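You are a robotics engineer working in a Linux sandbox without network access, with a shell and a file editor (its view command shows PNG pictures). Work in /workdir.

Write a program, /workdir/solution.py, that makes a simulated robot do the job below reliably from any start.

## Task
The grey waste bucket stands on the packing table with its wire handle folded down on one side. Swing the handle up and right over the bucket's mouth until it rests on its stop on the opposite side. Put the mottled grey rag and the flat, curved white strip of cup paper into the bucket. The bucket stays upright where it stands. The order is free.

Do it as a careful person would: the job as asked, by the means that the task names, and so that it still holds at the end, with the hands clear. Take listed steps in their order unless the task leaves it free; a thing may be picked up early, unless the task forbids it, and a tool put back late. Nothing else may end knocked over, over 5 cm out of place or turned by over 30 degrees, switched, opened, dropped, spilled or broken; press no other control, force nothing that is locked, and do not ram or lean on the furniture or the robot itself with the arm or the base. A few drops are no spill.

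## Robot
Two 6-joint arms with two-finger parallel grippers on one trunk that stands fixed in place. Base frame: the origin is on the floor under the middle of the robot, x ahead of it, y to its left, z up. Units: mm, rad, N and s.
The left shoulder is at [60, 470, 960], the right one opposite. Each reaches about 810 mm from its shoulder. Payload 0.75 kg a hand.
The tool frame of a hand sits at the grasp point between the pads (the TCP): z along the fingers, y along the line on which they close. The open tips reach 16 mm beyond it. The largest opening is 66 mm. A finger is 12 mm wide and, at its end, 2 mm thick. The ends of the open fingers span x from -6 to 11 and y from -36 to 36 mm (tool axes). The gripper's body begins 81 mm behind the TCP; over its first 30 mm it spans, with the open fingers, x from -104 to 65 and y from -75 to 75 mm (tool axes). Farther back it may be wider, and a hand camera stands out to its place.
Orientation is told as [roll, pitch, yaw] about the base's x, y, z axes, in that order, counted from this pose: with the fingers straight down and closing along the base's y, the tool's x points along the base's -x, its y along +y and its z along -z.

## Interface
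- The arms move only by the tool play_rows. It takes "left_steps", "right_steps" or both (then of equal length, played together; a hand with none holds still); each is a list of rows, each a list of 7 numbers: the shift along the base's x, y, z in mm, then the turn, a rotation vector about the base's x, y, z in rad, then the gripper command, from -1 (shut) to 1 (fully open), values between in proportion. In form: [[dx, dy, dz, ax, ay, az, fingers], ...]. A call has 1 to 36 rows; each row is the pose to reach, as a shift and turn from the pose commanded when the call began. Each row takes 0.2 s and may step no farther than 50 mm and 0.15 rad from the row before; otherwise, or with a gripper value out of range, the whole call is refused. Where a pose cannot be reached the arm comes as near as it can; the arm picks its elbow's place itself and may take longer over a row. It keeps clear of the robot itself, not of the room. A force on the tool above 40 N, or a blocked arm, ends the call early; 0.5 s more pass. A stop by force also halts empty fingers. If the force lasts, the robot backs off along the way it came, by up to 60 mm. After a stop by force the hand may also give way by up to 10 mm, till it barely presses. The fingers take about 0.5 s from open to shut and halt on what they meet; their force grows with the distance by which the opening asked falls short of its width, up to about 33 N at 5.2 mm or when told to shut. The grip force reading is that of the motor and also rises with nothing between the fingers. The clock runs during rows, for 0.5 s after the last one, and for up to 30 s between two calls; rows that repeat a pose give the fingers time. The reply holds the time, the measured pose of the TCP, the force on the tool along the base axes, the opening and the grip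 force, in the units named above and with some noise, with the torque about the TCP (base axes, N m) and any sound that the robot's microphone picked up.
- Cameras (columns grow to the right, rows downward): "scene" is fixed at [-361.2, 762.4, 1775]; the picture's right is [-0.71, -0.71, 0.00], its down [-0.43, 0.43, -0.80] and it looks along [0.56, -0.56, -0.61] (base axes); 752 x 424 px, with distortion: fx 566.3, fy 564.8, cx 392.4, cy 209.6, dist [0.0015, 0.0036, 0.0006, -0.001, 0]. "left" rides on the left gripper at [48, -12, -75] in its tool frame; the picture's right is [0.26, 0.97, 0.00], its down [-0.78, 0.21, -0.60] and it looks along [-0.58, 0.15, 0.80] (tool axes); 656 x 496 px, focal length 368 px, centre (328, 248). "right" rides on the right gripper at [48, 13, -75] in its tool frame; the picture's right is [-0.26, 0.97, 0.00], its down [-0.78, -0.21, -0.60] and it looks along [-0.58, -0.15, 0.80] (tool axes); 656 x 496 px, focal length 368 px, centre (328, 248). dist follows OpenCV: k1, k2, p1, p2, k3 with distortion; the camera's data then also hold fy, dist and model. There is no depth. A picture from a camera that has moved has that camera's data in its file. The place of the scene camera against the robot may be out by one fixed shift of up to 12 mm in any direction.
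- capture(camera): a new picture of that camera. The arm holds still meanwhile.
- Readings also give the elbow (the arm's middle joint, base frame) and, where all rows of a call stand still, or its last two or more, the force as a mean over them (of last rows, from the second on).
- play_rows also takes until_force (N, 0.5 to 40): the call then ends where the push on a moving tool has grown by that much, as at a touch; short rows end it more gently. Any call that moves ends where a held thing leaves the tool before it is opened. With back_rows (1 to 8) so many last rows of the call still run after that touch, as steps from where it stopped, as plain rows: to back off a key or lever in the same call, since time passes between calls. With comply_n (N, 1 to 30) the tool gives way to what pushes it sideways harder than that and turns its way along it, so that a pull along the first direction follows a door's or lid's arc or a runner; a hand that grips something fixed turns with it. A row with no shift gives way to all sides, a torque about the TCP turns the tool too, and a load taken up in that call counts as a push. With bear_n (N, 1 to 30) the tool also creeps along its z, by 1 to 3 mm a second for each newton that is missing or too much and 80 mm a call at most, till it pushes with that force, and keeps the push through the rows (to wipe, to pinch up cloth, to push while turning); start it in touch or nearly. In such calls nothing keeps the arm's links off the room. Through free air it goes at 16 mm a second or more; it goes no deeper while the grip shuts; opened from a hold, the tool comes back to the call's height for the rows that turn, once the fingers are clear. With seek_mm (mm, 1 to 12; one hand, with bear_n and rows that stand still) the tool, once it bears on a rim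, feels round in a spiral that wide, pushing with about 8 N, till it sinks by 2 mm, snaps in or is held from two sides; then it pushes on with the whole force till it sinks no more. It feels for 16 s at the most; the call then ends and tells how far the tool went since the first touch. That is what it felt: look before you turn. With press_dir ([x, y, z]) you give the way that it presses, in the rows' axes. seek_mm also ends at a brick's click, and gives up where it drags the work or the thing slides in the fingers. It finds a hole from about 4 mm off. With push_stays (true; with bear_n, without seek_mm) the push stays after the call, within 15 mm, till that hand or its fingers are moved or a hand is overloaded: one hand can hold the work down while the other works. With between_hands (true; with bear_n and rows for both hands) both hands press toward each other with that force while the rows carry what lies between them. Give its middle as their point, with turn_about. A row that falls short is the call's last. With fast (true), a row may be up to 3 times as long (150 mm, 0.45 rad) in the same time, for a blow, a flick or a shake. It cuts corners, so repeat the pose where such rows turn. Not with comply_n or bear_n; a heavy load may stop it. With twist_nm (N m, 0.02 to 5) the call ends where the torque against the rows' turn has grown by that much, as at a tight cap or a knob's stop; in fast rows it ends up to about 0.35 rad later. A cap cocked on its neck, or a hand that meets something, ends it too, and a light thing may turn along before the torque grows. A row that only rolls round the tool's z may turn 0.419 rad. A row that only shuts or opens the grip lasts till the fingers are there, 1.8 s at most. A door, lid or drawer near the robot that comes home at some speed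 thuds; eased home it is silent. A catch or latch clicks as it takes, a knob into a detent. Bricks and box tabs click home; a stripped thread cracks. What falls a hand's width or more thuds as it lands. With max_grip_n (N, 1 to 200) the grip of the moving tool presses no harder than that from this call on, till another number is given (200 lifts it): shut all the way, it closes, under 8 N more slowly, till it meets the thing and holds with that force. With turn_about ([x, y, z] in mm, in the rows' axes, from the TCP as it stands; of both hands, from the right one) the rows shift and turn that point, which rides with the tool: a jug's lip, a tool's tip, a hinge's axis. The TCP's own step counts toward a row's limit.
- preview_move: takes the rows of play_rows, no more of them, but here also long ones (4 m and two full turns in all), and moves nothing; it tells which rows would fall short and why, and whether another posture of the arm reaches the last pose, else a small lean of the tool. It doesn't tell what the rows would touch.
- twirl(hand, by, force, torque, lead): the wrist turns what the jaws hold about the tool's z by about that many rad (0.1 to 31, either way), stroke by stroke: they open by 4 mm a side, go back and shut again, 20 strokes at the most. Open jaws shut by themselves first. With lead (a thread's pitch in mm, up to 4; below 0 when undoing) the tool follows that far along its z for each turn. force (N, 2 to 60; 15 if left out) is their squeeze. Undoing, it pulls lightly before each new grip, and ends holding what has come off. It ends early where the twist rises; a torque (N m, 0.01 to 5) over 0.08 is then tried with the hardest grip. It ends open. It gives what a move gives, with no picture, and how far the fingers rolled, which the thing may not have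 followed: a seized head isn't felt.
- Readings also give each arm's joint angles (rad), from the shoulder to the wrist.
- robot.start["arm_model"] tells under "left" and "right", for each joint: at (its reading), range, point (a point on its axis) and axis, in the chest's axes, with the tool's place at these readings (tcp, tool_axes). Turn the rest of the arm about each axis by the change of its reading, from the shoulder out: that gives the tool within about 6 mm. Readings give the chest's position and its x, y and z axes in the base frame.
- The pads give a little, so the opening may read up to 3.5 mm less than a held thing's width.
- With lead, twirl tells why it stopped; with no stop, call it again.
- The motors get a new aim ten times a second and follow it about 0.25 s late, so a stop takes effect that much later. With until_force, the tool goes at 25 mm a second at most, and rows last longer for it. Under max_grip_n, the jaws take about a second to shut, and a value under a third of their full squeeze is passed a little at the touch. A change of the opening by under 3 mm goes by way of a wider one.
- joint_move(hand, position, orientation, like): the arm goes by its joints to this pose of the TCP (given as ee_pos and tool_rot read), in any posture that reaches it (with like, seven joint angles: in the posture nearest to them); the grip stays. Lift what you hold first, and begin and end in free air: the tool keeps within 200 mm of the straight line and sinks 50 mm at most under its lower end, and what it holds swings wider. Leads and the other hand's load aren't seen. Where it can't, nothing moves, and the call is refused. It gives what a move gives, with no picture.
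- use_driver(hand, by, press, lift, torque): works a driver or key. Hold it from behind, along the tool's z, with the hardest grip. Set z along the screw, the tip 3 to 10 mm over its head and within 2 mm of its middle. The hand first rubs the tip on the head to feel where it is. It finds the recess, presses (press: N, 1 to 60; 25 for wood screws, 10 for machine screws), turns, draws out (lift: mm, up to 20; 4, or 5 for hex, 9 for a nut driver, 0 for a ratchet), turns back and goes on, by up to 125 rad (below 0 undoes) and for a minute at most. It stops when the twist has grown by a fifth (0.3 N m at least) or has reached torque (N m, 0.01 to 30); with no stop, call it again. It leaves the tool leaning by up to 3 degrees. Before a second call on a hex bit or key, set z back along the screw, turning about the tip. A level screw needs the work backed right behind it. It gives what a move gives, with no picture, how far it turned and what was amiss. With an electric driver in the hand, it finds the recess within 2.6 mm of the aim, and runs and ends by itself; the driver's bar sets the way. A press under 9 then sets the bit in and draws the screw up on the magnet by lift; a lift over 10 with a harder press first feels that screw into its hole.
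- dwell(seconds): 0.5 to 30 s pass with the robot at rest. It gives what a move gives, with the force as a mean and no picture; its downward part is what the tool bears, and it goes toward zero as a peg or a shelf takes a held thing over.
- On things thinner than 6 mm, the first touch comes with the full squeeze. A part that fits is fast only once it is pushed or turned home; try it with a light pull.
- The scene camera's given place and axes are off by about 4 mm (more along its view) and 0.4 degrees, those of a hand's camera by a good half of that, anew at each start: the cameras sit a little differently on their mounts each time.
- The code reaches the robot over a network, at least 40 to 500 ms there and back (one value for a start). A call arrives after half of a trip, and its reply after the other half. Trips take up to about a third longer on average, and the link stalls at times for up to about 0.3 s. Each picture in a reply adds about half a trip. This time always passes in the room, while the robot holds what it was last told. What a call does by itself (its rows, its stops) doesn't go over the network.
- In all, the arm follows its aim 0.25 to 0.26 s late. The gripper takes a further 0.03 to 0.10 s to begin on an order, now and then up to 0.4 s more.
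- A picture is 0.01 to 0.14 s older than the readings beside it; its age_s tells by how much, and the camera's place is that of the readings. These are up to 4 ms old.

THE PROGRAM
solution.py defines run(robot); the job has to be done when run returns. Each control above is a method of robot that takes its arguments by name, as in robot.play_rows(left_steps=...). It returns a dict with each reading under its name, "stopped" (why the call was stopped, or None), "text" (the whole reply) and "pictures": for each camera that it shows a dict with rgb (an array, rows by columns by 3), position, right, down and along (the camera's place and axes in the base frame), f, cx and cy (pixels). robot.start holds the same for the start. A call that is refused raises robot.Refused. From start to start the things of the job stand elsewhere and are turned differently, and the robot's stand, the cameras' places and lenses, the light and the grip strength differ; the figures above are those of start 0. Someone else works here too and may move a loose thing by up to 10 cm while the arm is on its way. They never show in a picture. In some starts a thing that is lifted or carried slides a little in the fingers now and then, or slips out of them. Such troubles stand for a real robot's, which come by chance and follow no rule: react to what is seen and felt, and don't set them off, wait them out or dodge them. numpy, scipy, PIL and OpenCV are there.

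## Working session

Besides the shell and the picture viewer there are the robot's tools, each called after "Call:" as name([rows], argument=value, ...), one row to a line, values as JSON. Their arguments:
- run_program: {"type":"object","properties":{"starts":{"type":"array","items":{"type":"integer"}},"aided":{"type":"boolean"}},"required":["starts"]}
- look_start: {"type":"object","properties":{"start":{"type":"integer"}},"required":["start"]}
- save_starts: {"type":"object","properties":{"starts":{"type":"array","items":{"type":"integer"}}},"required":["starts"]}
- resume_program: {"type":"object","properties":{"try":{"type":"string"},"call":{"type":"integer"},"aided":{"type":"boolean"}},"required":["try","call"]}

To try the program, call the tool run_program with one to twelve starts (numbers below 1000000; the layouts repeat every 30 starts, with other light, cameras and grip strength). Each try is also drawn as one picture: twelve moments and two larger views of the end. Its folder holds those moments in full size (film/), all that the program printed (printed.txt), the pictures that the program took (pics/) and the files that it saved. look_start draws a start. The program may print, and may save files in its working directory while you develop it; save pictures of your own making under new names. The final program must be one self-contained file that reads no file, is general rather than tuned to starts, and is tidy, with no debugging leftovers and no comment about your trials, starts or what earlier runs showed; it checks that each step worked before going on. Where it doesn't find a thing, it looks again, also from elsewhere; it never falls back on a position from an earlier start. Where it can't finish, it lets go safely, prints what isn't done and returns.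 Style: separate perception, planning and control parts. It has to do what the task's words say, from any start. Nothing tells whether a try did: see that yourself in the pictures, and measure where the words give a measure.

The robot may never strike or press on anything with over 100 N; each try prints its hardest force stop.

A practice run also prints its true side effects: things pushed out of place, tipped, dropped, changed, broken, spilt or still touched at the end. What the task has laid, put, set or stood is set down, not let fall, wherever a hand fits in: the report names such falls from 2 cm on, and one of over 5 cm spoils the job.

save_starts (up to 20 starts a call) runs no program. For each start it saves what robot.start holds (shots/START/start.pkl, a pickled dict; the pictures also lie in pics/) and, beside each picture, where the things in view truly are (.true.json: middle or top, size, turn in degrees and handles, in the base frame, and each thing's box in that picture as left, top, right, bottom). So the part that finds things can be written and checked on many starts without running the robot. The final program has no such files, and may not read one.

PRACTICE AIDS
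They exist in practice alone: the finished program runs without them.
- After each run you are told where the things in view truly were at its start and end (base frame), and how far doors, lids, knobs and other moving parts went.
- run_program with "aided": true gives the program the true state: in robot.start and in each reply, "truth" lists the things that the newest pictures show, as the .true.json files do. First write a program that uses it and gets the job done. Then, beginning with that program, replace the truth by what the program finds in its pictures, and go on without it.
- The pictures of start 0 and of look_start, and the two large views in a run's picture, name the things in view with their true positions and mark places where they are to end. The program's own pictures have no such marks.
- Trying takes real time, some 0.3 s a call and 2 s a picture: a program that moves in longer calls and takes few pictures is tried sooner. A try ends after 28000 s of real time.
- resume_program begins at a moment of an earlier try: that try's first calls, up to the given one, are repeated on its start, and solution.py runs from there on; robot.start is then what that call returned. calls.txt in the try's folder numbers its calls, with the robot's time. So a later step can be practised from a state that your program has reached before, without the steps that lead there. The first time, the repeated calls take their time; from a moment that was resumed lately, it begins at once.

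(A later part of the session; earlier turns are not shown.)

View /workdir/v/b.png

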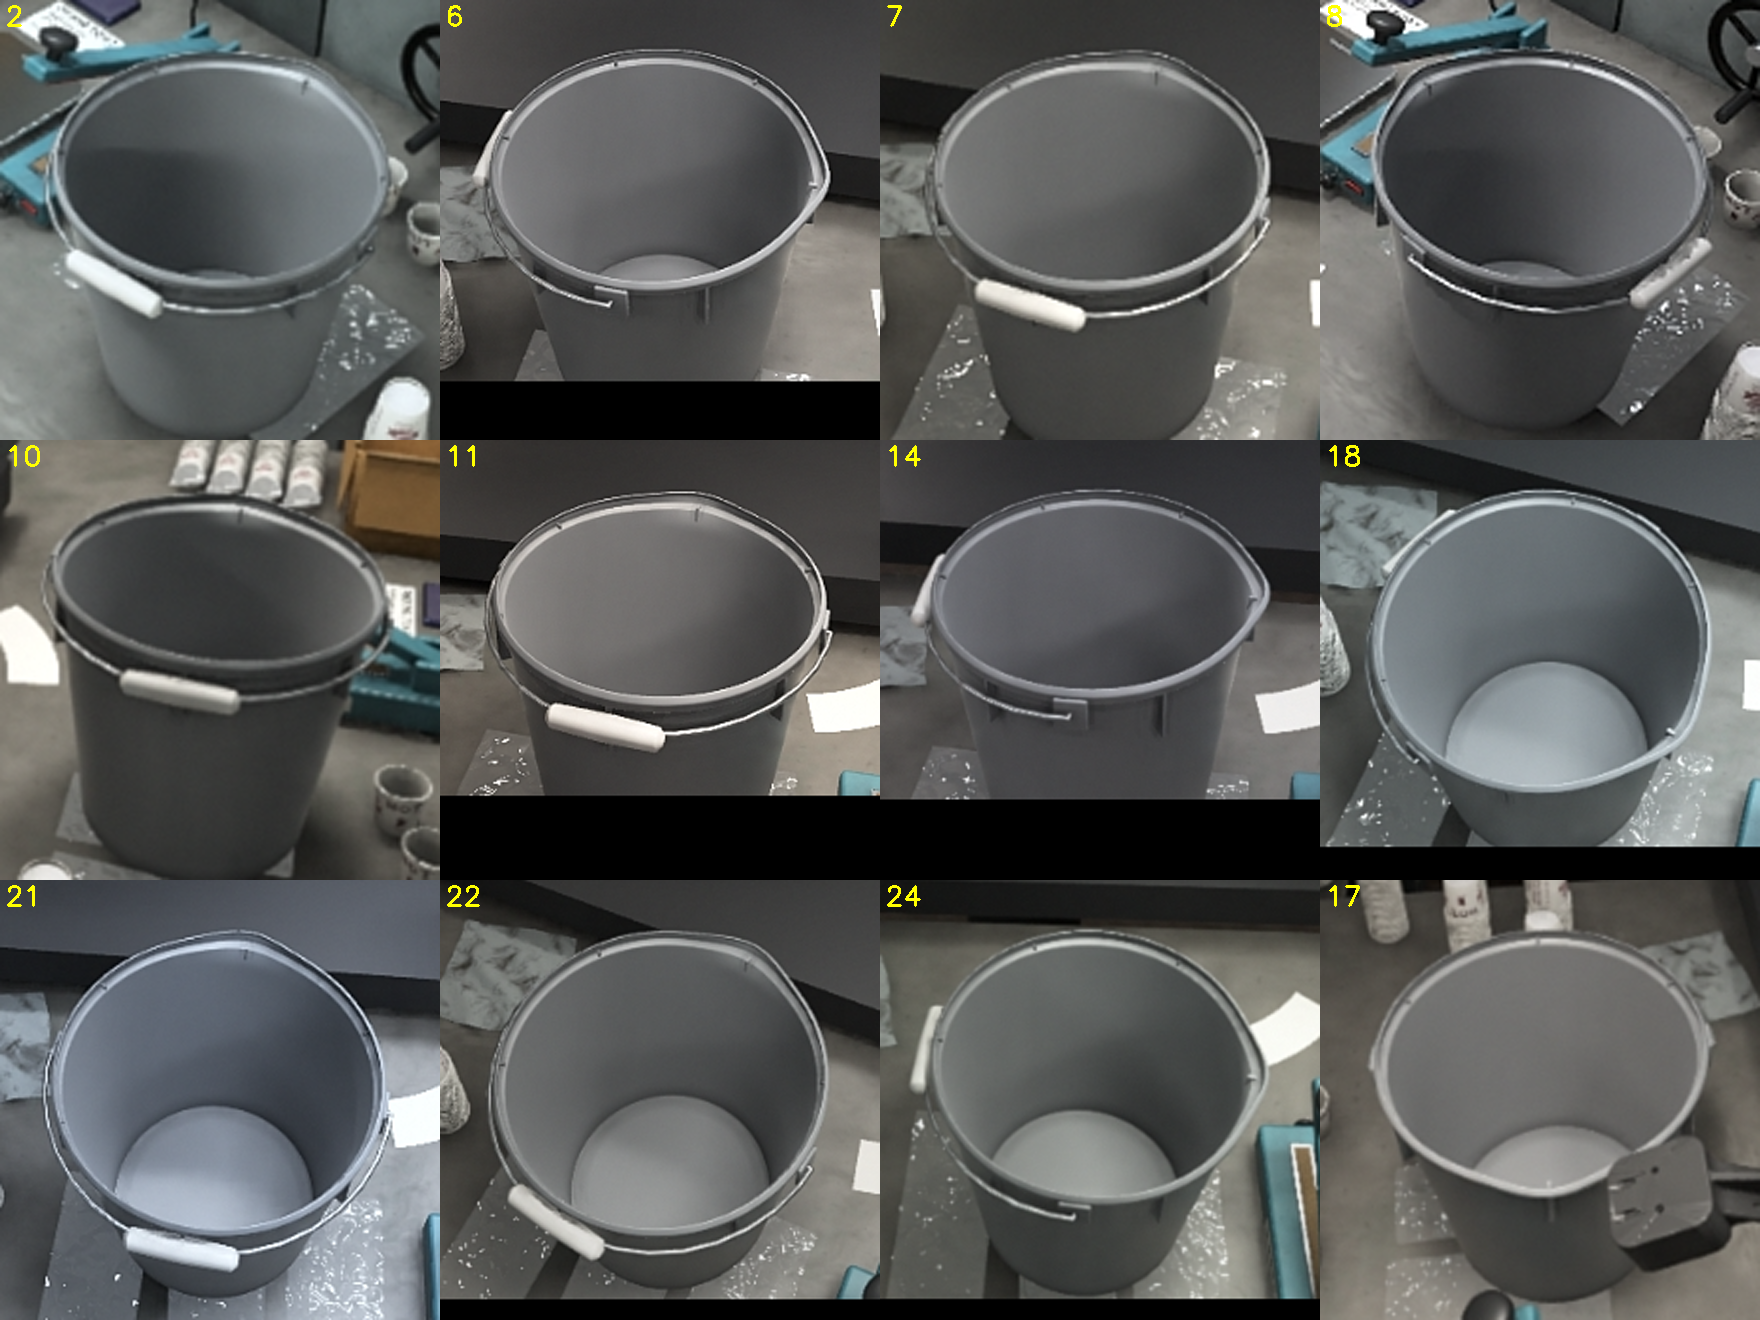

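View /workdir/v/m4.png

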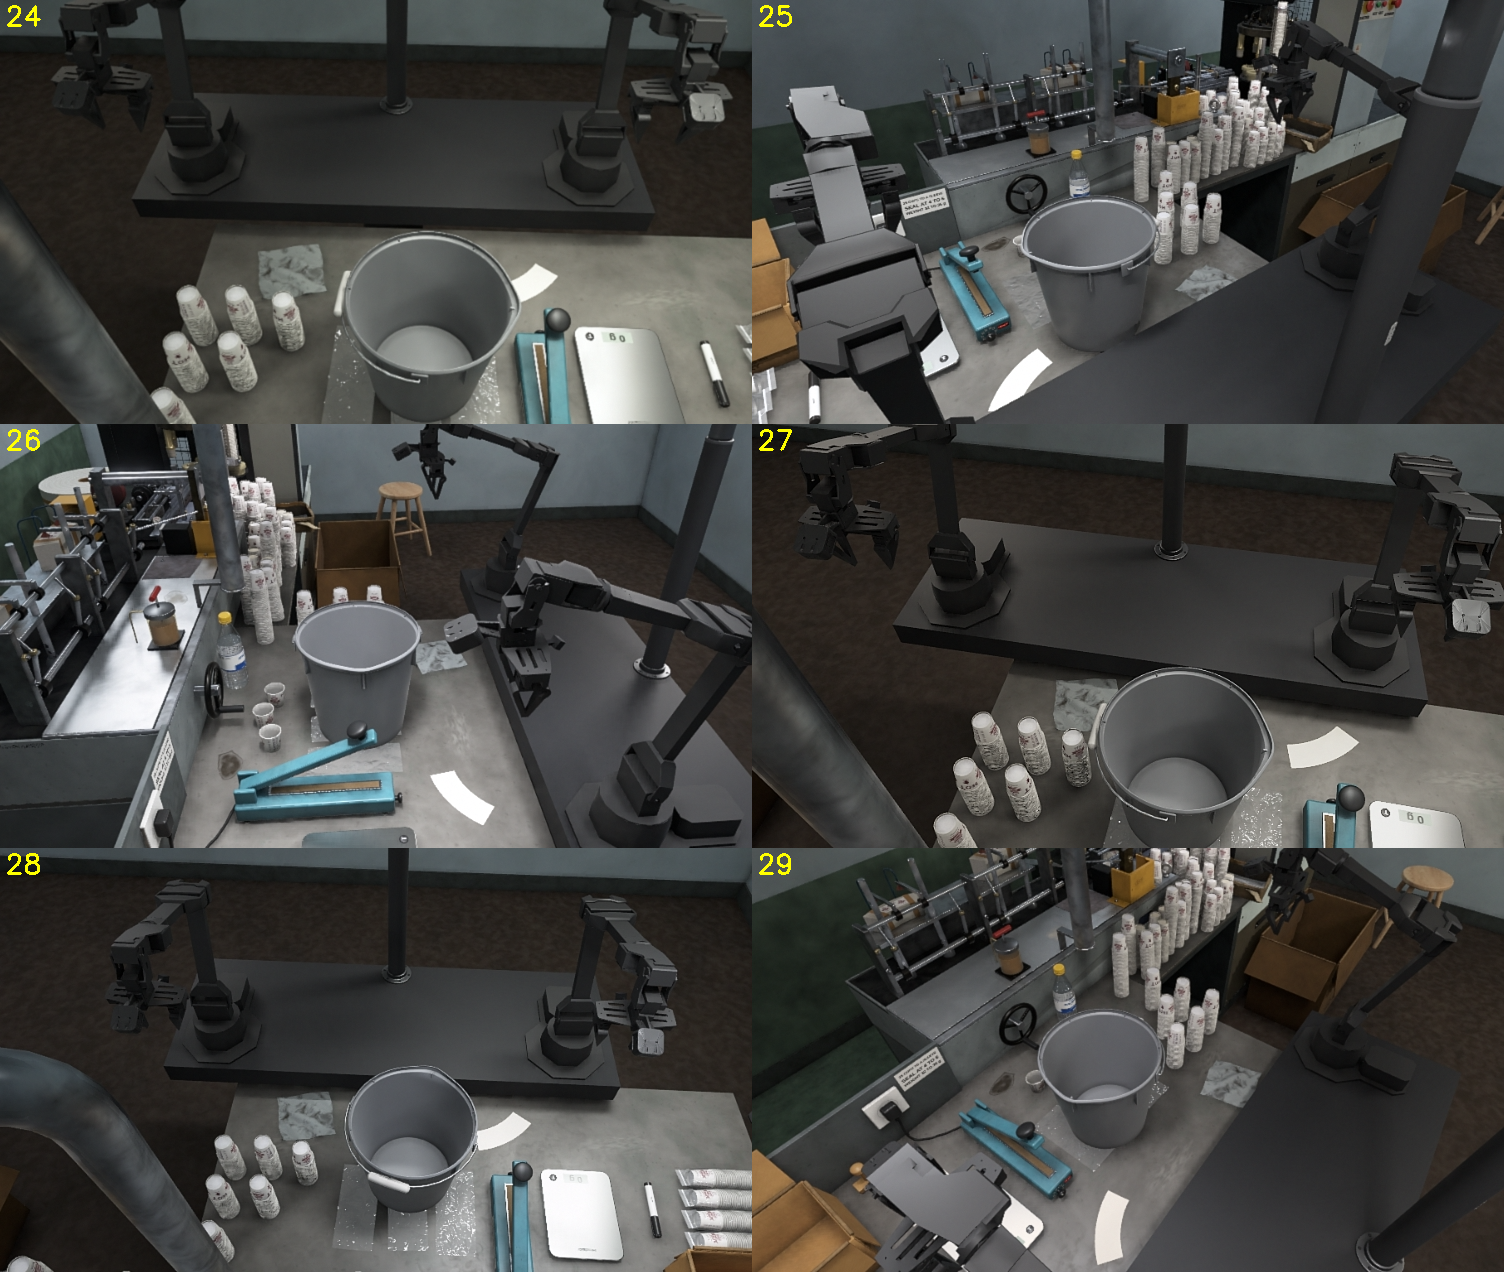

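```bash
cd /workdir; cat > dev/lib0.py <<'E'
import numpy as np, cv2, pickle
from scipy.spatial.transform import Rotation as Rot
np.set_printoptions(precision=1, suppress=True, linewidth=160)
DOWN = np.diag([-1.0, 1.0, -1.0])
def unit(v):
    v=np.asarray(v,float); return v/np.linalg.norm(v)
def rpy2R(rpy): return Rot.from_euler('xyz', rpy).as_matrix() @ DOWN
def R2rpy(R): return Rot.from_matrix(R @ DOWN.T).as_euler('xyz')
def rv(v): return Rot.from_rotvec(v).as_matrix()
def logR(R): return Rot.from_matrix(R).as_rotvec()
def frame(z, y):
    z=unit(z); y=unit(np.asarray(y,float)-z*np.dot(y,z)); return np.column_stack([np.cross(y,z),y,z])
class Bot:
    def __init__(s, robot):
        s.r=robot; s.last=robot.start; s.g={'left':1.0,'right':1.0}; s.truth={}; s.n=0; s.note(robot.start)
    def note(s, rep):
        if 'left_ee_pos' in rep: s.last=rep
        for t in rep.get('truth',[]) or []:
            s.truth[t['name']]=t
        return rep
    def pose(s,h): return np.array(s.last[h+'_ee_pos'],float), rpy2R(s.last[h+'_tool_rot'])
    def show(s,h,tag=''):
        l=s.last
        print(f"{tag} t={l['time']} {h} p={l[h+'_ee_pos']} rot={l[h+'_tool_rot']} F={l[h+'_force']} T={l[h+'_ft_torque']} op={l[h+'_opening']} gf={l[h+'_grasp_force']} q={l[h+'_joint angles']} stop={l['stopped']}")
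    def path(s,h,poses,g=None,step=30,ang=0.12,**kw):
        if g is not None: s.g[h]=g
        p,R=s.pose(h); pts=[]
        for p1,R1 in poses:
            p1=np.asarray(p1,float); w=logR(R1@R.T)
            n=max(1,int(np.ceil(max(np.linalg.norm(p1-p)/step,np.linalg.norm(w)/ang))))
            pts+=[(p+(p1-p)*k/n, rv(w*k/n)@R) for k in range(1,n+1)]
            p,R=p1,R1
        p0,R0=s.pose(h)
        while pts:
            ch,pts=pts[:36],pts[36:]
            rows=[[*map(float,a-p0),*map(float,logR(b@R0.T)),s.g[h]] for a,b in ch]
            rep=s.note(s.r.play_rows(**{h+'_steps':rows},**kw))
            p0,R0=ch[-1]
            if rep['stopped']: break
        return rep
    def go(s,h,p,R=None,g=None,**kw):
        return s.path(h,[(p,s.pose(h)[1] if R is None else R)],g,**kw)
    def rel(s,h,d,g=None,**kw):
        p,R=s.pose(h); return s.go(h,p+np.asarray(d,float),R,g,**kw)
    def grip(s,h,g,n=3,**kw):
        s.g[h]=g
        return s.note(s.r.play_rows(**{h+'_steps':[[0,0,0,0,0,0,g]]*n},**kw))
    def cap(s,c):
        rep=s.r.capture(camera=c); s.note(rep); return rep
E
cat > solution.py <<'E'
import sys; sys.path.insert(0,'/workdir/dev')
from lib0 import *
def run(robot):
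    import os; print(os.getcwd(), os.listdir('.'))
    b=Bot(robot)
    print(type(robot.start['truth']), [t['name'] for t in robot.start['truth']])
    rag=np.array(b.truth['cotton rag']['centre']); pap=b.truth['paper cup blank']; B=np.array(b.truth['waste bucket']['centre'])
    h='right'
    rep=b.go(h,[rag[0],rag[1],950],DOWN); b.show(h,'above'); print(rep['text']); print(rep.keys(), list(rep.get('pictures',{})))
    rep=b.cap(h); print(rep['text']); print(rep.keys())
    b.go(h,[rag[0],rag[1],800],DOWN); b.show(h,'low')
    b.cap(h)
    rep=b.rel(h,[0,0,-50],until_force=5,step=5); b.show(h,'touch'); print(rep['text'])
    rep=b.grip(h,1,n=5,bear_n=4); b.show(h,'bear'); print(rep['text'])
    b.cap(h)
    rep=b.grip(h,-1,n=5,bear_n=4); b.show(h,'shut'); print(rep['text'])
    b.cap(h)
    b.rel(h,[0,0,150]); b.show(h,'lift'); b.cap(h); b.cap('scene'); print(b.truth['cotton rag'])
    b.go(h,[rag[0],rag[1],1150],DOWN); b.show(h,'up')
    d=unit([B[0]-60,B[1]+470,0]); 
    R=frame(d*np.sin(1.0)+np.array([0,0,-np.cos(1.0)]), np.cross([0,0,1],d))
    b.go(h,[B[0]-20*d[0],B[1]-20*d[1],1150],R); b.show(h,'over'); b.cap(h); b.cap('scene'); print(b.truth['cotton rag'])
    b.go(h,[B[0]-20*d[0],B[1]-20*d[1],1040],R); b.show(h,'in'); b.cap(h)
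    rep=b.grip(h,1,n=5); print(rep['text']); b.cap(h)
    b.go(h,[300,-470,1158],DOWN); b.show(h,'home'); b.cap('scene')
E
```

```text
(no output)
```

Call:
run_program(starts=[1], aided=true)

```text
start 1: the program ran to its end; ended at 36 s after 22 calls; force stops 0; side effects: none; picture: runs/003_start1/film.png
truly, at the start (base frame, mm): waste bucket handle middle [499.0, -38.0, 988.0], turned to 93.0 degrees (shut 93.0, open -93.0); cotton rag middle [260.0, -220.0, 753.0], its own corners [[179.0, -169.0, 751.0], [207.0, -307.0, 751.0], [338.0, -268.0, 756.0], [311.0, -134.0, 752.0]], 93% lying open; waste bucket middle [484.0, 94.0, 883.0], turned 6.0 degrees; paper cup blank middle [280.0, 300.0, 750.0], its own corners [[217.0, 335.0, 750.0], [284.0, 228.0, 750.0], [339.0, 238.0, 750.0], [250.0, 380.0, 750.0]], 100% lying open; top cup middle [430.0, -370.0, 876.0], turned -90.0 degrees; top cup middle [425.0, -280.0, 876.0], turned -23.0 degrees; counted cup stack middle [430.0, -370.0, 823.0], turned -90.0 degrees; top cup middle [530.0, -365.0, 876.0], turned 111.0 degrees; counted cup stack middle [425.0, -280.0, 823.0], turned -23.0 degrees; top cup middle [525.0, -270.0, 876.0], turned 178.0 degrees; cup scale tare button middle [414.0, 415.0, 769.0], slid to -0.0 (shut 0.0, open 2.0); counted cup stack middle [530.0, -365.0, 823.0], turned 111.0 degrees; top cup middle [435.0, -190.0, 876.0], turned 44.0 degrees; sealer timer dial middle [414.0, 314.0, 771.0], turned to 105.0 degrees (shut 0.0, open 245.0); sealer arm middle [585.0, 300.0, 880.0], turned to 24.0 degrees (shut 24.0, open 0.0); cup scale middle [500.0, 470.0, 759.0], turned -90.0 degrees
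truly, at the end (base frame, mm): waste bucket handle middle [496.0, -42.0, 988.0], turned to 93.0 degrees (shut 93.0, open -93.0); waste bucket middle [479.0, 90.0, 883.0], turned 7.0 degrees; paper cup blank middle [280.0, 300.0, 750.0], its own corners [[217.0, 335.0, 750.0], [284.0, 228.0, 750.0], [339.0, 238.0, 750.0], [250.0, 380.0, 750.0]], 100% lying open; top cup middle [430.0, -370.0, 876.0], turned -90.0 degrees; top cup middle [425.0, -280.0, 876.0], turned -23.0 degrees; counted cup stack middle [430.0, -370.0, 823.0], turned -90.0 degrees; top cup middle [530.0, -365.0, 876.0], turned 111.0 degrees; cup scale tare button middle [414.0, 415.0, 769.0], slid to -0.0 (shut 0.0, open 2.0); counted cup stack middle [425.0, -280.0, 823.0], turned -23.0 degrees; top cup middle [525.0, -270.0, 876.0], turned 178.0 degrees; sealer timer dial middle [414.0, 314.0, 771.0], turned to 105.0 degrees (shut 0.0, open 245.0); sealer arm middle [585.0, 300.0, 880.0], turned to 24.0 degrees (shut 24.0, open 0.0); counted cup stack middle [530.0, -365.0, 823.0], turned 111.0 degrees; top cup middle [435.0, -190.0, 876.0], turned 44.0 degrees; cup scale middle [500.0, 470.0, 759.0], turned -90.0 degrees
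truly, parts that move: waste bucket handle turns from 93 (shut) to -93 (open) degrees: 93 at the start, 93 to 93 on the way, 93 at the end; cup scale tare button slides from 0 (shut) to 2 (open) mm: -0 at the start, -0 to -0 on the way, -0 at the end; sealer timer dial turns from 0 (shut) to 245 (open) degrees: 105 at the start, 105 to 105 on the way, 105 at the end; sealer arm turns from 24 (shut) to 0 (open) degrees: 24 at the start, 24 to 24 on the way, 24 at the end; hand wheel turns from 0 (shut) to 360 (open) degrees: 0 at the start, 0 to 0 on the way, 0 at the end
.84]
chest position: [-0.1, 0.1, 959.8]
chest axes: [[1.0, 0.0, 0.0001], [0.0, 1.0, 0.0], [-0.0001, 0.0, 1.0]]
lift t=18.3 right p=[260.6, -214.6, 900.5] rot=[-0.012, 0.003, -0.004] F=[-0.8, 1.0, -9.9] T=[0.3, -0.18, -0.07] op=1.8 gf=27.5 q=[0.908, 0.04, 0.0, 2.082, -0.005, 1.031, 0.913] stop=None
{'name': 'cotton rag', 'centre': [259.0, -218.0, 851.0], 'corners': [[312.0, -228.0, 844.0], [266.0, -181.0, 826.0], [217.0, -240.0, 825.0], [275.0, -265.0, 855.0]], 'top_z': 894.0, 'own_corners': [[218.0, -238.0, 817.0], [255.0, -245.0, 812.0], [266.0, -248.0, 815.0], [303.0, -212.0, 805.0]], 'lies_open': 0.27}
up t=21.4 right p=[260.6, -218.5, 1161.9] rot=[0.019, -0.021, -0.002] F=[-8.1, -9.7, -11.7] T=[0.25, -0.16, 0.04] op=1.8 gf=27.8 q=[0.901, -0.091, 0.0, 1.33, -0.003, 1.873, 0.899] stop=None
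over t=24.7 right p=[473.9, 79.0, 1141.2] rot=[0.007, -0.976, 0.932] F=[-17.2, -21.9, -11.0] T=[-0.36, 0.17, -0.02] op=1.8 gf=27.8 q=[0.92, 0.714, 0.0, 0.499, 0.021, 0.955, -0.019] stop=None
{'name': 'cotton rag', 'centre': [486.0, 97.0, 1106.0], 'corners': [[517.0, 131.0, 1104.0], [495.0, 141.0, 1101.0], [448.0, 67.0, 1076.0], [482.0, 55.0, 1116.0]], 'top_z': 1158.0, 'own_corners': [[461.0, 98.0, 1048.0], [494.0, 105.0, 1048.0], [484.0, 79.0, 1078.0], [523.0, 106.0, 1080.0]], 'lies_open': 0.24}
in t=26.7 right p=[474.9, 81.9, 1015.8] rot=[0.001, -0.969, 0.925] F=[18.4, 21.8, 1.9] T=[-0.23, 0.29, -0.02] op=1.8 gf=27.9 q=[0.927, 0.646, 0.0, 1.042, -0.002, 0.487, 0.002] stop=None
time: 30.4
left_ee_pos: [300.3, 470.4, 1157.5]
left_tool_rot: [0.002, 0.009, 0.004]
left_force: [1.0, 0.3, 0.1]
left_mean force: [0.23, -0.3, 0.08]
left_ft_torque: [-0.01, 0.0, 0.0]
left_opening: 66.3
left_grasp_force: 0.1
left_joint angles: [0.0, -0.335, 0.0, 1.587, -0.002, 1.901, 0.002]
left_elbow: [12.6, 471.1, 1263.8]
right_ee_pos: [474.9, 81.6, 1014.6]
right_tool_rot: [-0.005, -0.969, 0.929]
right_force: [-6.2, -9.3, -4.6]
right_mean force: [-3.37, -5.05, -1.77]
right_ft_torque: [0.31, -0.15, -0.02]
right_opening: 66.1
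right_grasp_force: 0.0
right_joint angles: [0.927, 0.646, 0.0, 1.045, -0.009, 0.483, 0.005]
right_elbow: [197.3, -288.4, 1167.6]
right joints allow a turn about the tool's z of: [2.967, -2.967]
chest position: [0.0, 0.1, 959.8]
chest axes: [[1.0, 0.0, 0.0], [0.0, 1.0, 0.0], [0.0, 0.0, 1.0]]
home t=35.3 right p=[299.9, -470.6, 1186.9] rot=[0.005, -0.036, 0.002] F=[-0.7, 0.4, -9.8] T=[0.1, -0.38, 0.0] op=66.1 gf=0.1 q=[-0.007, -0.33, 0.0, 1.477, 0.007, 1.958, -0.009] stop=None
```

```bash
cd /workdir; ls runs runs/003_start1 runs/003_start1/pics; cat runs/003_start1/calls.txt | cut -c1-150; grep -v '^left\|^chest' runs/003_start1/printed.txt | head -90 | cut -c1-330
```

```text
runs:
003_start1

runs/003_start1:
calls.txt
film
film.png
pics
printed.txt
solution.py

runs/003_start1/pics:
000_left.json
000_left.png
000_right.json
000_right.png
000_scene.json
000_scene.png
002_right.json
002_right.png
004_right.json
004_right.png
008_right.json
008_right.png
011_right.json
011_right.png
013_right.json
013_right.png
014_scene.json
014_scene.png
018_right.json
018_right.png
019_scene.json
019_scene.png
021_right.json
021_right.png
024_right.json
024_right.png
026_scene.json
026_scene.png
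1 2.8 s play_rows
2 3.0 s capture
3 5.0 s play_rows
4 5.2 s capture
5 7.8 s play_rows
6 9.5 s play_rows
7 9.7 s capture
8 16.3 s play_rows
9 16.5 s capture
10 18.3 s play_rows
11 18.5 s capture
12 18.8 s capture
13 21.4 s play_rows
14 24.7 s play_rows
15 24.9 s capture
16 25.1 s capture
17 26.7 s play_rows
18 26.9 s capture
19 30.4 s play_rows
20 30.5 s capture
21 35.3 s play_rows
22 35.5 s capture
/workdir/runs/003_start1 ['.link', 'solution.py', 'printed.txt', 'pics']
<class 'list'> ['waste bucket handle', 'cotton rag', 'waste bucket', 'paper cup blank', 'top cup', 'top cup', 'counted cup stack', 'top cup', 'counted cup stack', 'top cup', 'cup scale tare button', 'counted cup stack', 'top cup', 'sealer timer dial', 'sealer arm', 'cup scale']
above t=2.8 right p=[258.7, -225.2, 951.5] rot=[-0.007, -0.002, -0.003] F=[-3.2, -6.0, 1.8] T=[-0.36, 0.14, 0.05] op=66.1 gf=0.1 q=[0.892, -0.072, 0.0, 2.026, -0.005, 1.19, 0.897] stop=None
time: 2.8
right_ee_pos: [258.7, -225.2, 951.5]
right_tool_rot: [-0.007, -0.002, -0.003]
right_force: [-3.2, -6.0, 1.8]
right_ft_torque: [-0.36, 0.14, 0.05]
right_opening: 66.1
right_grasp_force: 0.1
right_joint angles: [0.892, -0.072, 0.0, 2.026, -0.005, 1.19, 0.897]
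right_elbow: [81.9, -440.2, 1263.0]
right joints allow a turn about the tool's z of: [2.094, -3.84]
dict_keys(['stopped', 'text', 'time', 'left_ee_pos', 'left_tool_rot', 'left_force', 'left_ft_torque', 'left_opening', 'left_grasp_force', 'left_joint angles', 'left_elbow', 'right_ee_pos', 'right_tool_rot', 'right_force', 'right_ft_torque', 'right_opening', 'right_grasp_force', 'right_joint angles', 'right_elbow', "right joints 
taken
dict_keys(['stopped', 'text', 'taken', 'truth', 'pictures'])
low t=5.0 right p=[261.6, -215.2, 802.9] rot=[0.0, -0.007, -0.002] F=[2.9, 2.5, 6.7] T=[-0.31, 0.15, 0.09] op=66.1 gf=0.0 q=[0.904, 0.258, 0.0, 2.199, -0.007, 0.681, 0.911] stop=None
touch t=7.8 right p=[262.0, -213.7, 767.5] rot=[0.011, -0.016, -0.002] F=[0.3, 1.0, -0.3] T=[0.1, -0.16, -0.07] op=65.8 gf=0.2 q=[0.908, 0.36, 0.0, 2.213, -0.01, 0.553, 0.916] stop=stopped in row 9 (right hand): the force on the tool changed by as much as was asked; the commanded pose now lies on the row's line, as far along as 
time: 7.8
right_ee_pos: [262.0, -213.7, 767.5]
right_tool_rot: [0.011, -0.016, -0.002]
right_force: [0.3, 1.0, -0.3]
right_ft_torque: [0.1, -0.16, -0.07]
right_opening: 65.8
right_grasp_force: 0.2
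right_joint angles: [0.908, 0.36, 0.0, 2.213, -0.01, 0.553, 0.916]
right_elbow: [159.9, -344.9, 1219.6]
right joints allow a turn about the tool's z of: [2.094, -3.84]
stopped in row 9 (right hand): the force on the tool changed by as much as was asked; the commanded pose now lies on the row's line, as far along as the tool got
bear t=9.5 right p=[263.1, -212.2, 767.7] rot=[0.016, -0.021, -0.004] F=[-0.9, -1.0, 15.0] T=[-0.68, 0.38, -0.16] op=65.9 gf=0.0 q=[0.906, 0.36, 0.0, 2.213, -0.01, 0.545, 0.918] stop=None
time: 9.5
right_ee_pos: [263.1, -212.2, 767.7]
right_tool_rot: [0.016, -0.021, -0.004]
right_force: [-0.9, -1.0, 15.0]
right_mean force: [-0.95, -1.04, 8.87]
right_ft_torque: [-0.68, 0.38, -0.16]
right_opening: 65.9
right_grasp_force: 0.0
right_joint angles: [0.906, 0.36, 0.0, 2.213, -0.01, 0.545, 0.918]
right_elbow: [159.9, -344.9, 1219.6]
right joints allow a turn about the tool's z of: [2.094, -3.84]
shut t=16.3 right p=[264.1, -211.8, 766.3] rot=[0.021, -0.025, -0.003] F=[-2.1, -0.8, 11.5] T=[-0.01, 0.07, 0.03] op=2.8 gf=4.1 q=[0.906, 0.363, 0.0, 2.213, -0.01, 0.534, 0.918] stop=None
time: 16.3
right_ee_pos: [264.1, -211.8, 766.3]
right_tool_rot: [0.021, -0.025, -0.003]
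right_force: [-2.1, -0.8, 11.5]
right_mean force: [-1.15, -1.5, 11.4]
right_ft_torque: [-0.01, 0.07, 0.03]
right_opening: 2.8
right_grasp_force: 4.1
right_joint angles: [0.906, 0.363, 0.0, 2.213, -0.01, 0.534, 0.918]
right_elbow: [160.0, -342.4, 1217.1]
right joints allow a turn about the tool's z of: [2.094, -3.84]
lift t=18.3 right p=[260.6, -214.6, 900.5] rot=[-0.012, 0.003, -0.004] F=[-0.8, 1.0, -9.9] T=[0.3, -0.18, -0.07] op=1.8 gf=27.5 q=[0.908, 0.04, 0.0, 2.082, -0.005, 1.031, 0.913] stop=None
{'name': 'cotton rag', 'centre': [259.0, -218.0, 851.0], 'corners': [[312.0, -228.0, 844.0], [266.0, -181.0, 826.0], [217.0, -240.0, 825.0], [275.0, -265.0, 855.0]], 'top_z': 894.0, 'own_corners': [[218.0, -238.0, 817.0], [255.0, -245.0, 812.0], [266.0, -248.0, 815.0], [303.0, -212.0, 805.0]], 'lies_open': 0.27}
up t=21.4 right p=[260.6, -218.5, 1161.9] rot=[0.019, -0.021, -0.002] F=[-8.1, -9.7, -11.7] T=[0.25, -0.16, 0.04] op=1.8 gf=27.8 q=[0.901, -0.091, 0.0, 1.33, -0.003, 1.873, 0.899] stop=None
over t=24.7 right p=[473.9, 79.0, 1141.2] rot=[0.007, -0.976, 0.932] F=[-17.2, -21.9, -11.0] T=[-0.36, 0.17, -0.02] op=1.8 gf=27.8 q=[0.92, 0.714, 0.0, 0.499, 0.021, 0.955, -0.019] stop=None
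{'name': 'cotton rag', 'centre': [486.0, 97.0, 1106.0], 'corners': [[517.0, 131.0, 1104.0], [495.0, 141.0, 1101.0], [448.0, 67.0, 1076.0], [482.0, 55.0, 1116.0]], 'top_z': 1158.0, 'own_corners': [[461.0, 98.0, 1048.0], [494.0, 105.0, 1048.0], [484.0, 79.0, 1078.0], [523.0, 106.0, 1080.0]], 'lies_open': 0.24}
in t=26.7 right p=[474.9, 81.9, 1015.8] rot=[0.001, -0.969, 0.925] F=[18.4, 21.8, 1.9] T=[-0.23, 0.29, -0.02] op=1.8 gf=27.9 q=[0.927, 0.646, 0.0, 1.042, -0.002, 0.487, 0.002] stop=None
time: 30.4
right_ee_pos: [474.9, 81.6, 1014.6]
right_tool_rot: [-0.005, -0.969, 0.929]
right_force: [-6.2, -9.3, -4.6]
right_mean force: [-3.37, -5.05, -1.77]
right_ft_torque: [0.31, -0.15, -0.02]
right_opening: 66.1
right_grasp_force: 0.0
right_joint angles: [0.927, 0.646, 0.0, 1.045, -0.009, 0.483, 0.005]
right_elbow: [197.3, -288.4, 1167.6]
right joints allow a turn about the tool's z of: [2.967, -2.967]
home t=35.3 right p=[299.9, -470.6, 1186.9] rot=[0.005, -0.036, 0.002] F=[-0.7, 0.4, -9.8] T=[0.1, -0.38, 0.0] op=66.1 gf=0.1 q=[-0.007, -0.33, 0.0, 1.477, 0.007, 1.958, -0.009] stop=None
```

View /workdir/runs/003_start1/film.png

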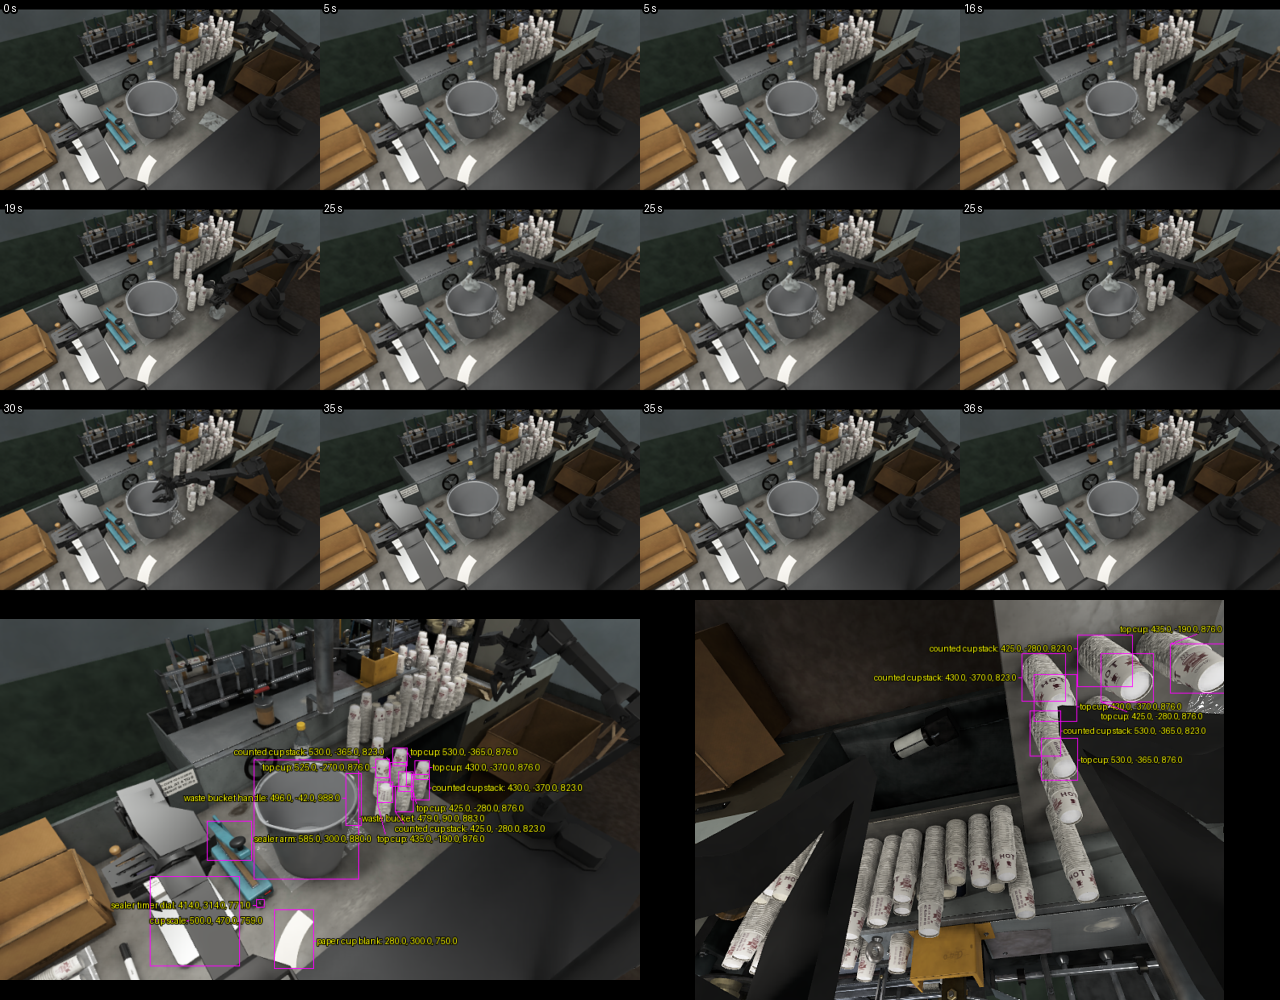

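```bash
cd /workdir; cat > dev/sheet.py <<'E'
import sys, cv2, numpy as np, glob, os
# usage: sheet.py out cols scale files...
out,cols,sc=sys.argv[1],int(sys.argv[2]),float(sys.argv[3])
ims=[]
for f in sys.argv[4:]:
    im=cv2.imread(f); h,w=im.shape[:2]
    W,H=int(656*sc),int(496*sc); k=min(W/w,H/h)
    im=cv2.resize(im,(int(w*k),int(h*k)),interpolation=cv2.INTER_AREA if k<1 else cv2.INTER_CUBIC)
    c=np.zeros((H,W,3),np.uint8); c[:im.shape[0],:im.shape[1]]=im
    cv2.putText(c,os.path.basename(f)[:-4],(4,16),0,0.5,(0,255,255),1); ims.append(c)
while len(ims)%cols: ims.append(np.zeros_like(ims[0]))
cv2.imwrite(out,np.vstack([np.hstack(ims[i:i+cols]) for i in range(0,len(ims),cols)]))
E
P=runs/003_start1/pics; python3 dev/sheet.py v/a.png 3 0.8 $P/002_right.png $P/004_right.png $P/008_right.png $P/011_right.png $P/013_right.png $P/018_right.png $P/021_right.png $P/024_right.png $P/019_scene.png; ls -la --time-style=full-iso runs/003_start1/pics | awk '{print $7,$9}' | grep png; ls runs/003_start1/film
```

```text
00:00:00.000000000 000_left.png
00:00:00.000000000 000_right.png
00:00:00.000000000 000_scene.png
00:00:00.000000000 002_right.png
00:00:00.000000000 004_right.png
00:00:00.000000000 008_right.png
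00:00:00.000000000 011_right.png
00:00:00.000000000 013_right.png
00:00:00.000000000 014_scene.png
00:00:00.000000000 018_right.png
00:00:00.000000000 019_scene.png
00:00:00.000000000 021_right.png
00:00:00.000000000 024_right.png
00:00:00.000000000 026_scene.png
00_0s.png
01_5s.png
02_5s.png
03_16s.png
04_19s.png
05_25s.png
06_25s.png
07_25s.png
08_30s.png
09_35s.png
10_35s.png
11_36s.png
```

View /workdir/v/a.png

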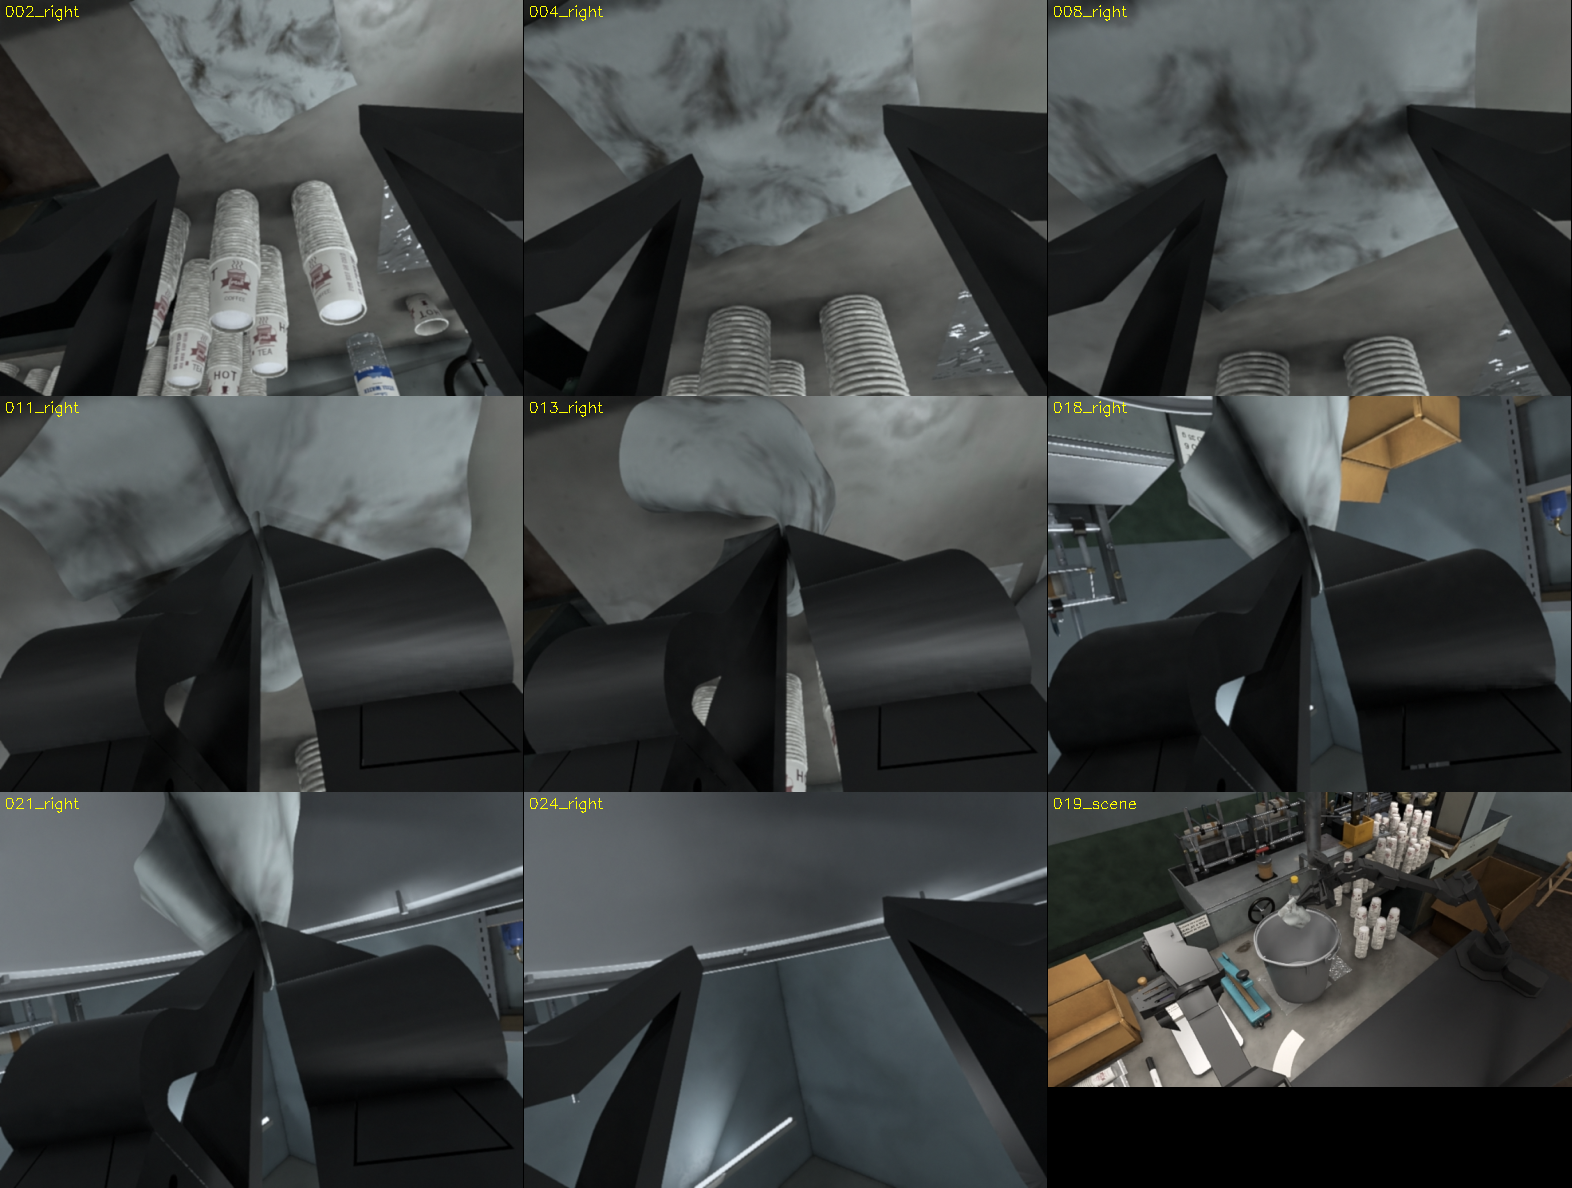

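```bash
cd /workdir; cat > solution.py <<'E'
import sys,time; sys.path.insert(0,'/workdir/dev')
from lib0 import *
Z=np.array([0,0,1.])
def paper(b,mode):
    h='left'; c=np.array(b.truth['paper cup blank']['own_corners']); B=np.array(b.truth['waste bucket']['centre'])
    n=unit((c[2]+c[3]-c[0]-c[1])*[1,1,0]); m=np.array(b.truth['paper cup blank']['centre'])+5*n; t=np.cross(Z,n)
    R=frame(-Z, t if mode=='along' else n)
    b.go(h,[m[0],m[1],1100],R); b.go(h,[m[0],m[1],800],R); b.go(h,[m[0],m[1],785],R); b.show(h,'low'); b.cap(h)
    b.rel(h,[0,0,-35],until_force=5,step=5); b.show(h,'touch')
    b.grip(h,1,n=3,bear_n=4); b.show(h,'bear'); b.cap(h)
    b.grip(h,0.3,n=2,bear_n=4); b.show(h,'half'); b.cap(h); print(b.truth['paper cup blank'])
    b.grip(h,-1,n=2,bear_n=4); b.show(h,'shut'); b.cap(h); print(b.truth['paper cup blank'])
    b.rel(h,[0,0,100]); b.show(h,'lift'); b.cap(h); b.cap('scene'); print(b.truth['paper cup blank'])
    if b.truth['paper cup blank']['centre'][2]<780: return
    b.go(h,[m[0],m[1],1120],R)
    d=unit([B[0]-60,B[1]-470,0]); R=frame(d*np.sin(.6)-Z*np.cos(.6), np.cross(Z,d))
    b.go(h,[B[0],B[1],1090],R); b.show(h,'over'); b.cap('scene'); print(b.truth['paper cup blank'])
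    b.grip(h,1,n=5); b.cap('scene')
def handle(b,end):
    h='right'; H=b.truth['waste bucket handle']; P=np.array(H['pivot']); u=unit((np.array(H['handles'][0])-P)*[1,1,0]); ax=np.cross(Z,u)
    def pose(phi,al,back):
        phi,al=np.radians(phi),np.radians(al)
        z=-u*np.sin(al)-Z*np.cos(al); y=-u*np.cos(al)+Z*np.sin(al)
        return P+146*(np.sin(phi)*u+np.cos(phi)*Z)-back*z, frame(z,y)
    b.go(h,*pose(93,60,90),g=1); b.go(h,*pose(93,60,80)); b.show(h,'far'); b.cap(h)
    b.go(h,*pose(93,60,35),g=-0.1); b.go(h,*pose(93,60,30)); b.show(h,'near'); b.cap(h)
    b.go(h,*pose(93,60,8),step=8); b.show(h,'at'); print(pose(93,60,8)[0]); b.cap(h)
    b.grip(h,-1,n=3,max_grip_n=5); b.show(h,'shut'); b.cap(h); b.cap('scene'); print(b.truth['waste bucket handle'],b.truth['waste bucket'])
    b.path(h,[pose(f,60-(93-f)*0.2,8) for f in np.linspace(93,end,int((93-end)/5))[1:]]); b.show(h,'up'); b.cap(h); b.cap('scene'); print(b.truth['waste bucket handle'],b.truth['waste bucket'])
    b.grip(h,1,n=3); b.cap('scene'); print(b.truth['waste bucket handle'])
    rep=b.go(h,*pose(end,60-(93-end)*0.2,70)); print(rep['text']); b.cap('scene'); print(b.truth['waste bucket handle'])
    rep=b.r.dwell(seconds=2); print(rep['text']);b.cap('scene'); print(b.truth['waste bucket handle'],b.truth['waste bucket'])
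def run(robot):
    t0=time.time(); b=Bot(robot); k=tuple(b.truth['waste bucket']['centre'][:2])
    if k==(484,94): paper(b,'along')
    elif k==(508,86): paper(b,'across')
    elif k==(453,-20): handle(b,45)
    else: handle(b,-15)
    print('wall',time.time()-t0)
E
```

```text
(no output)
```

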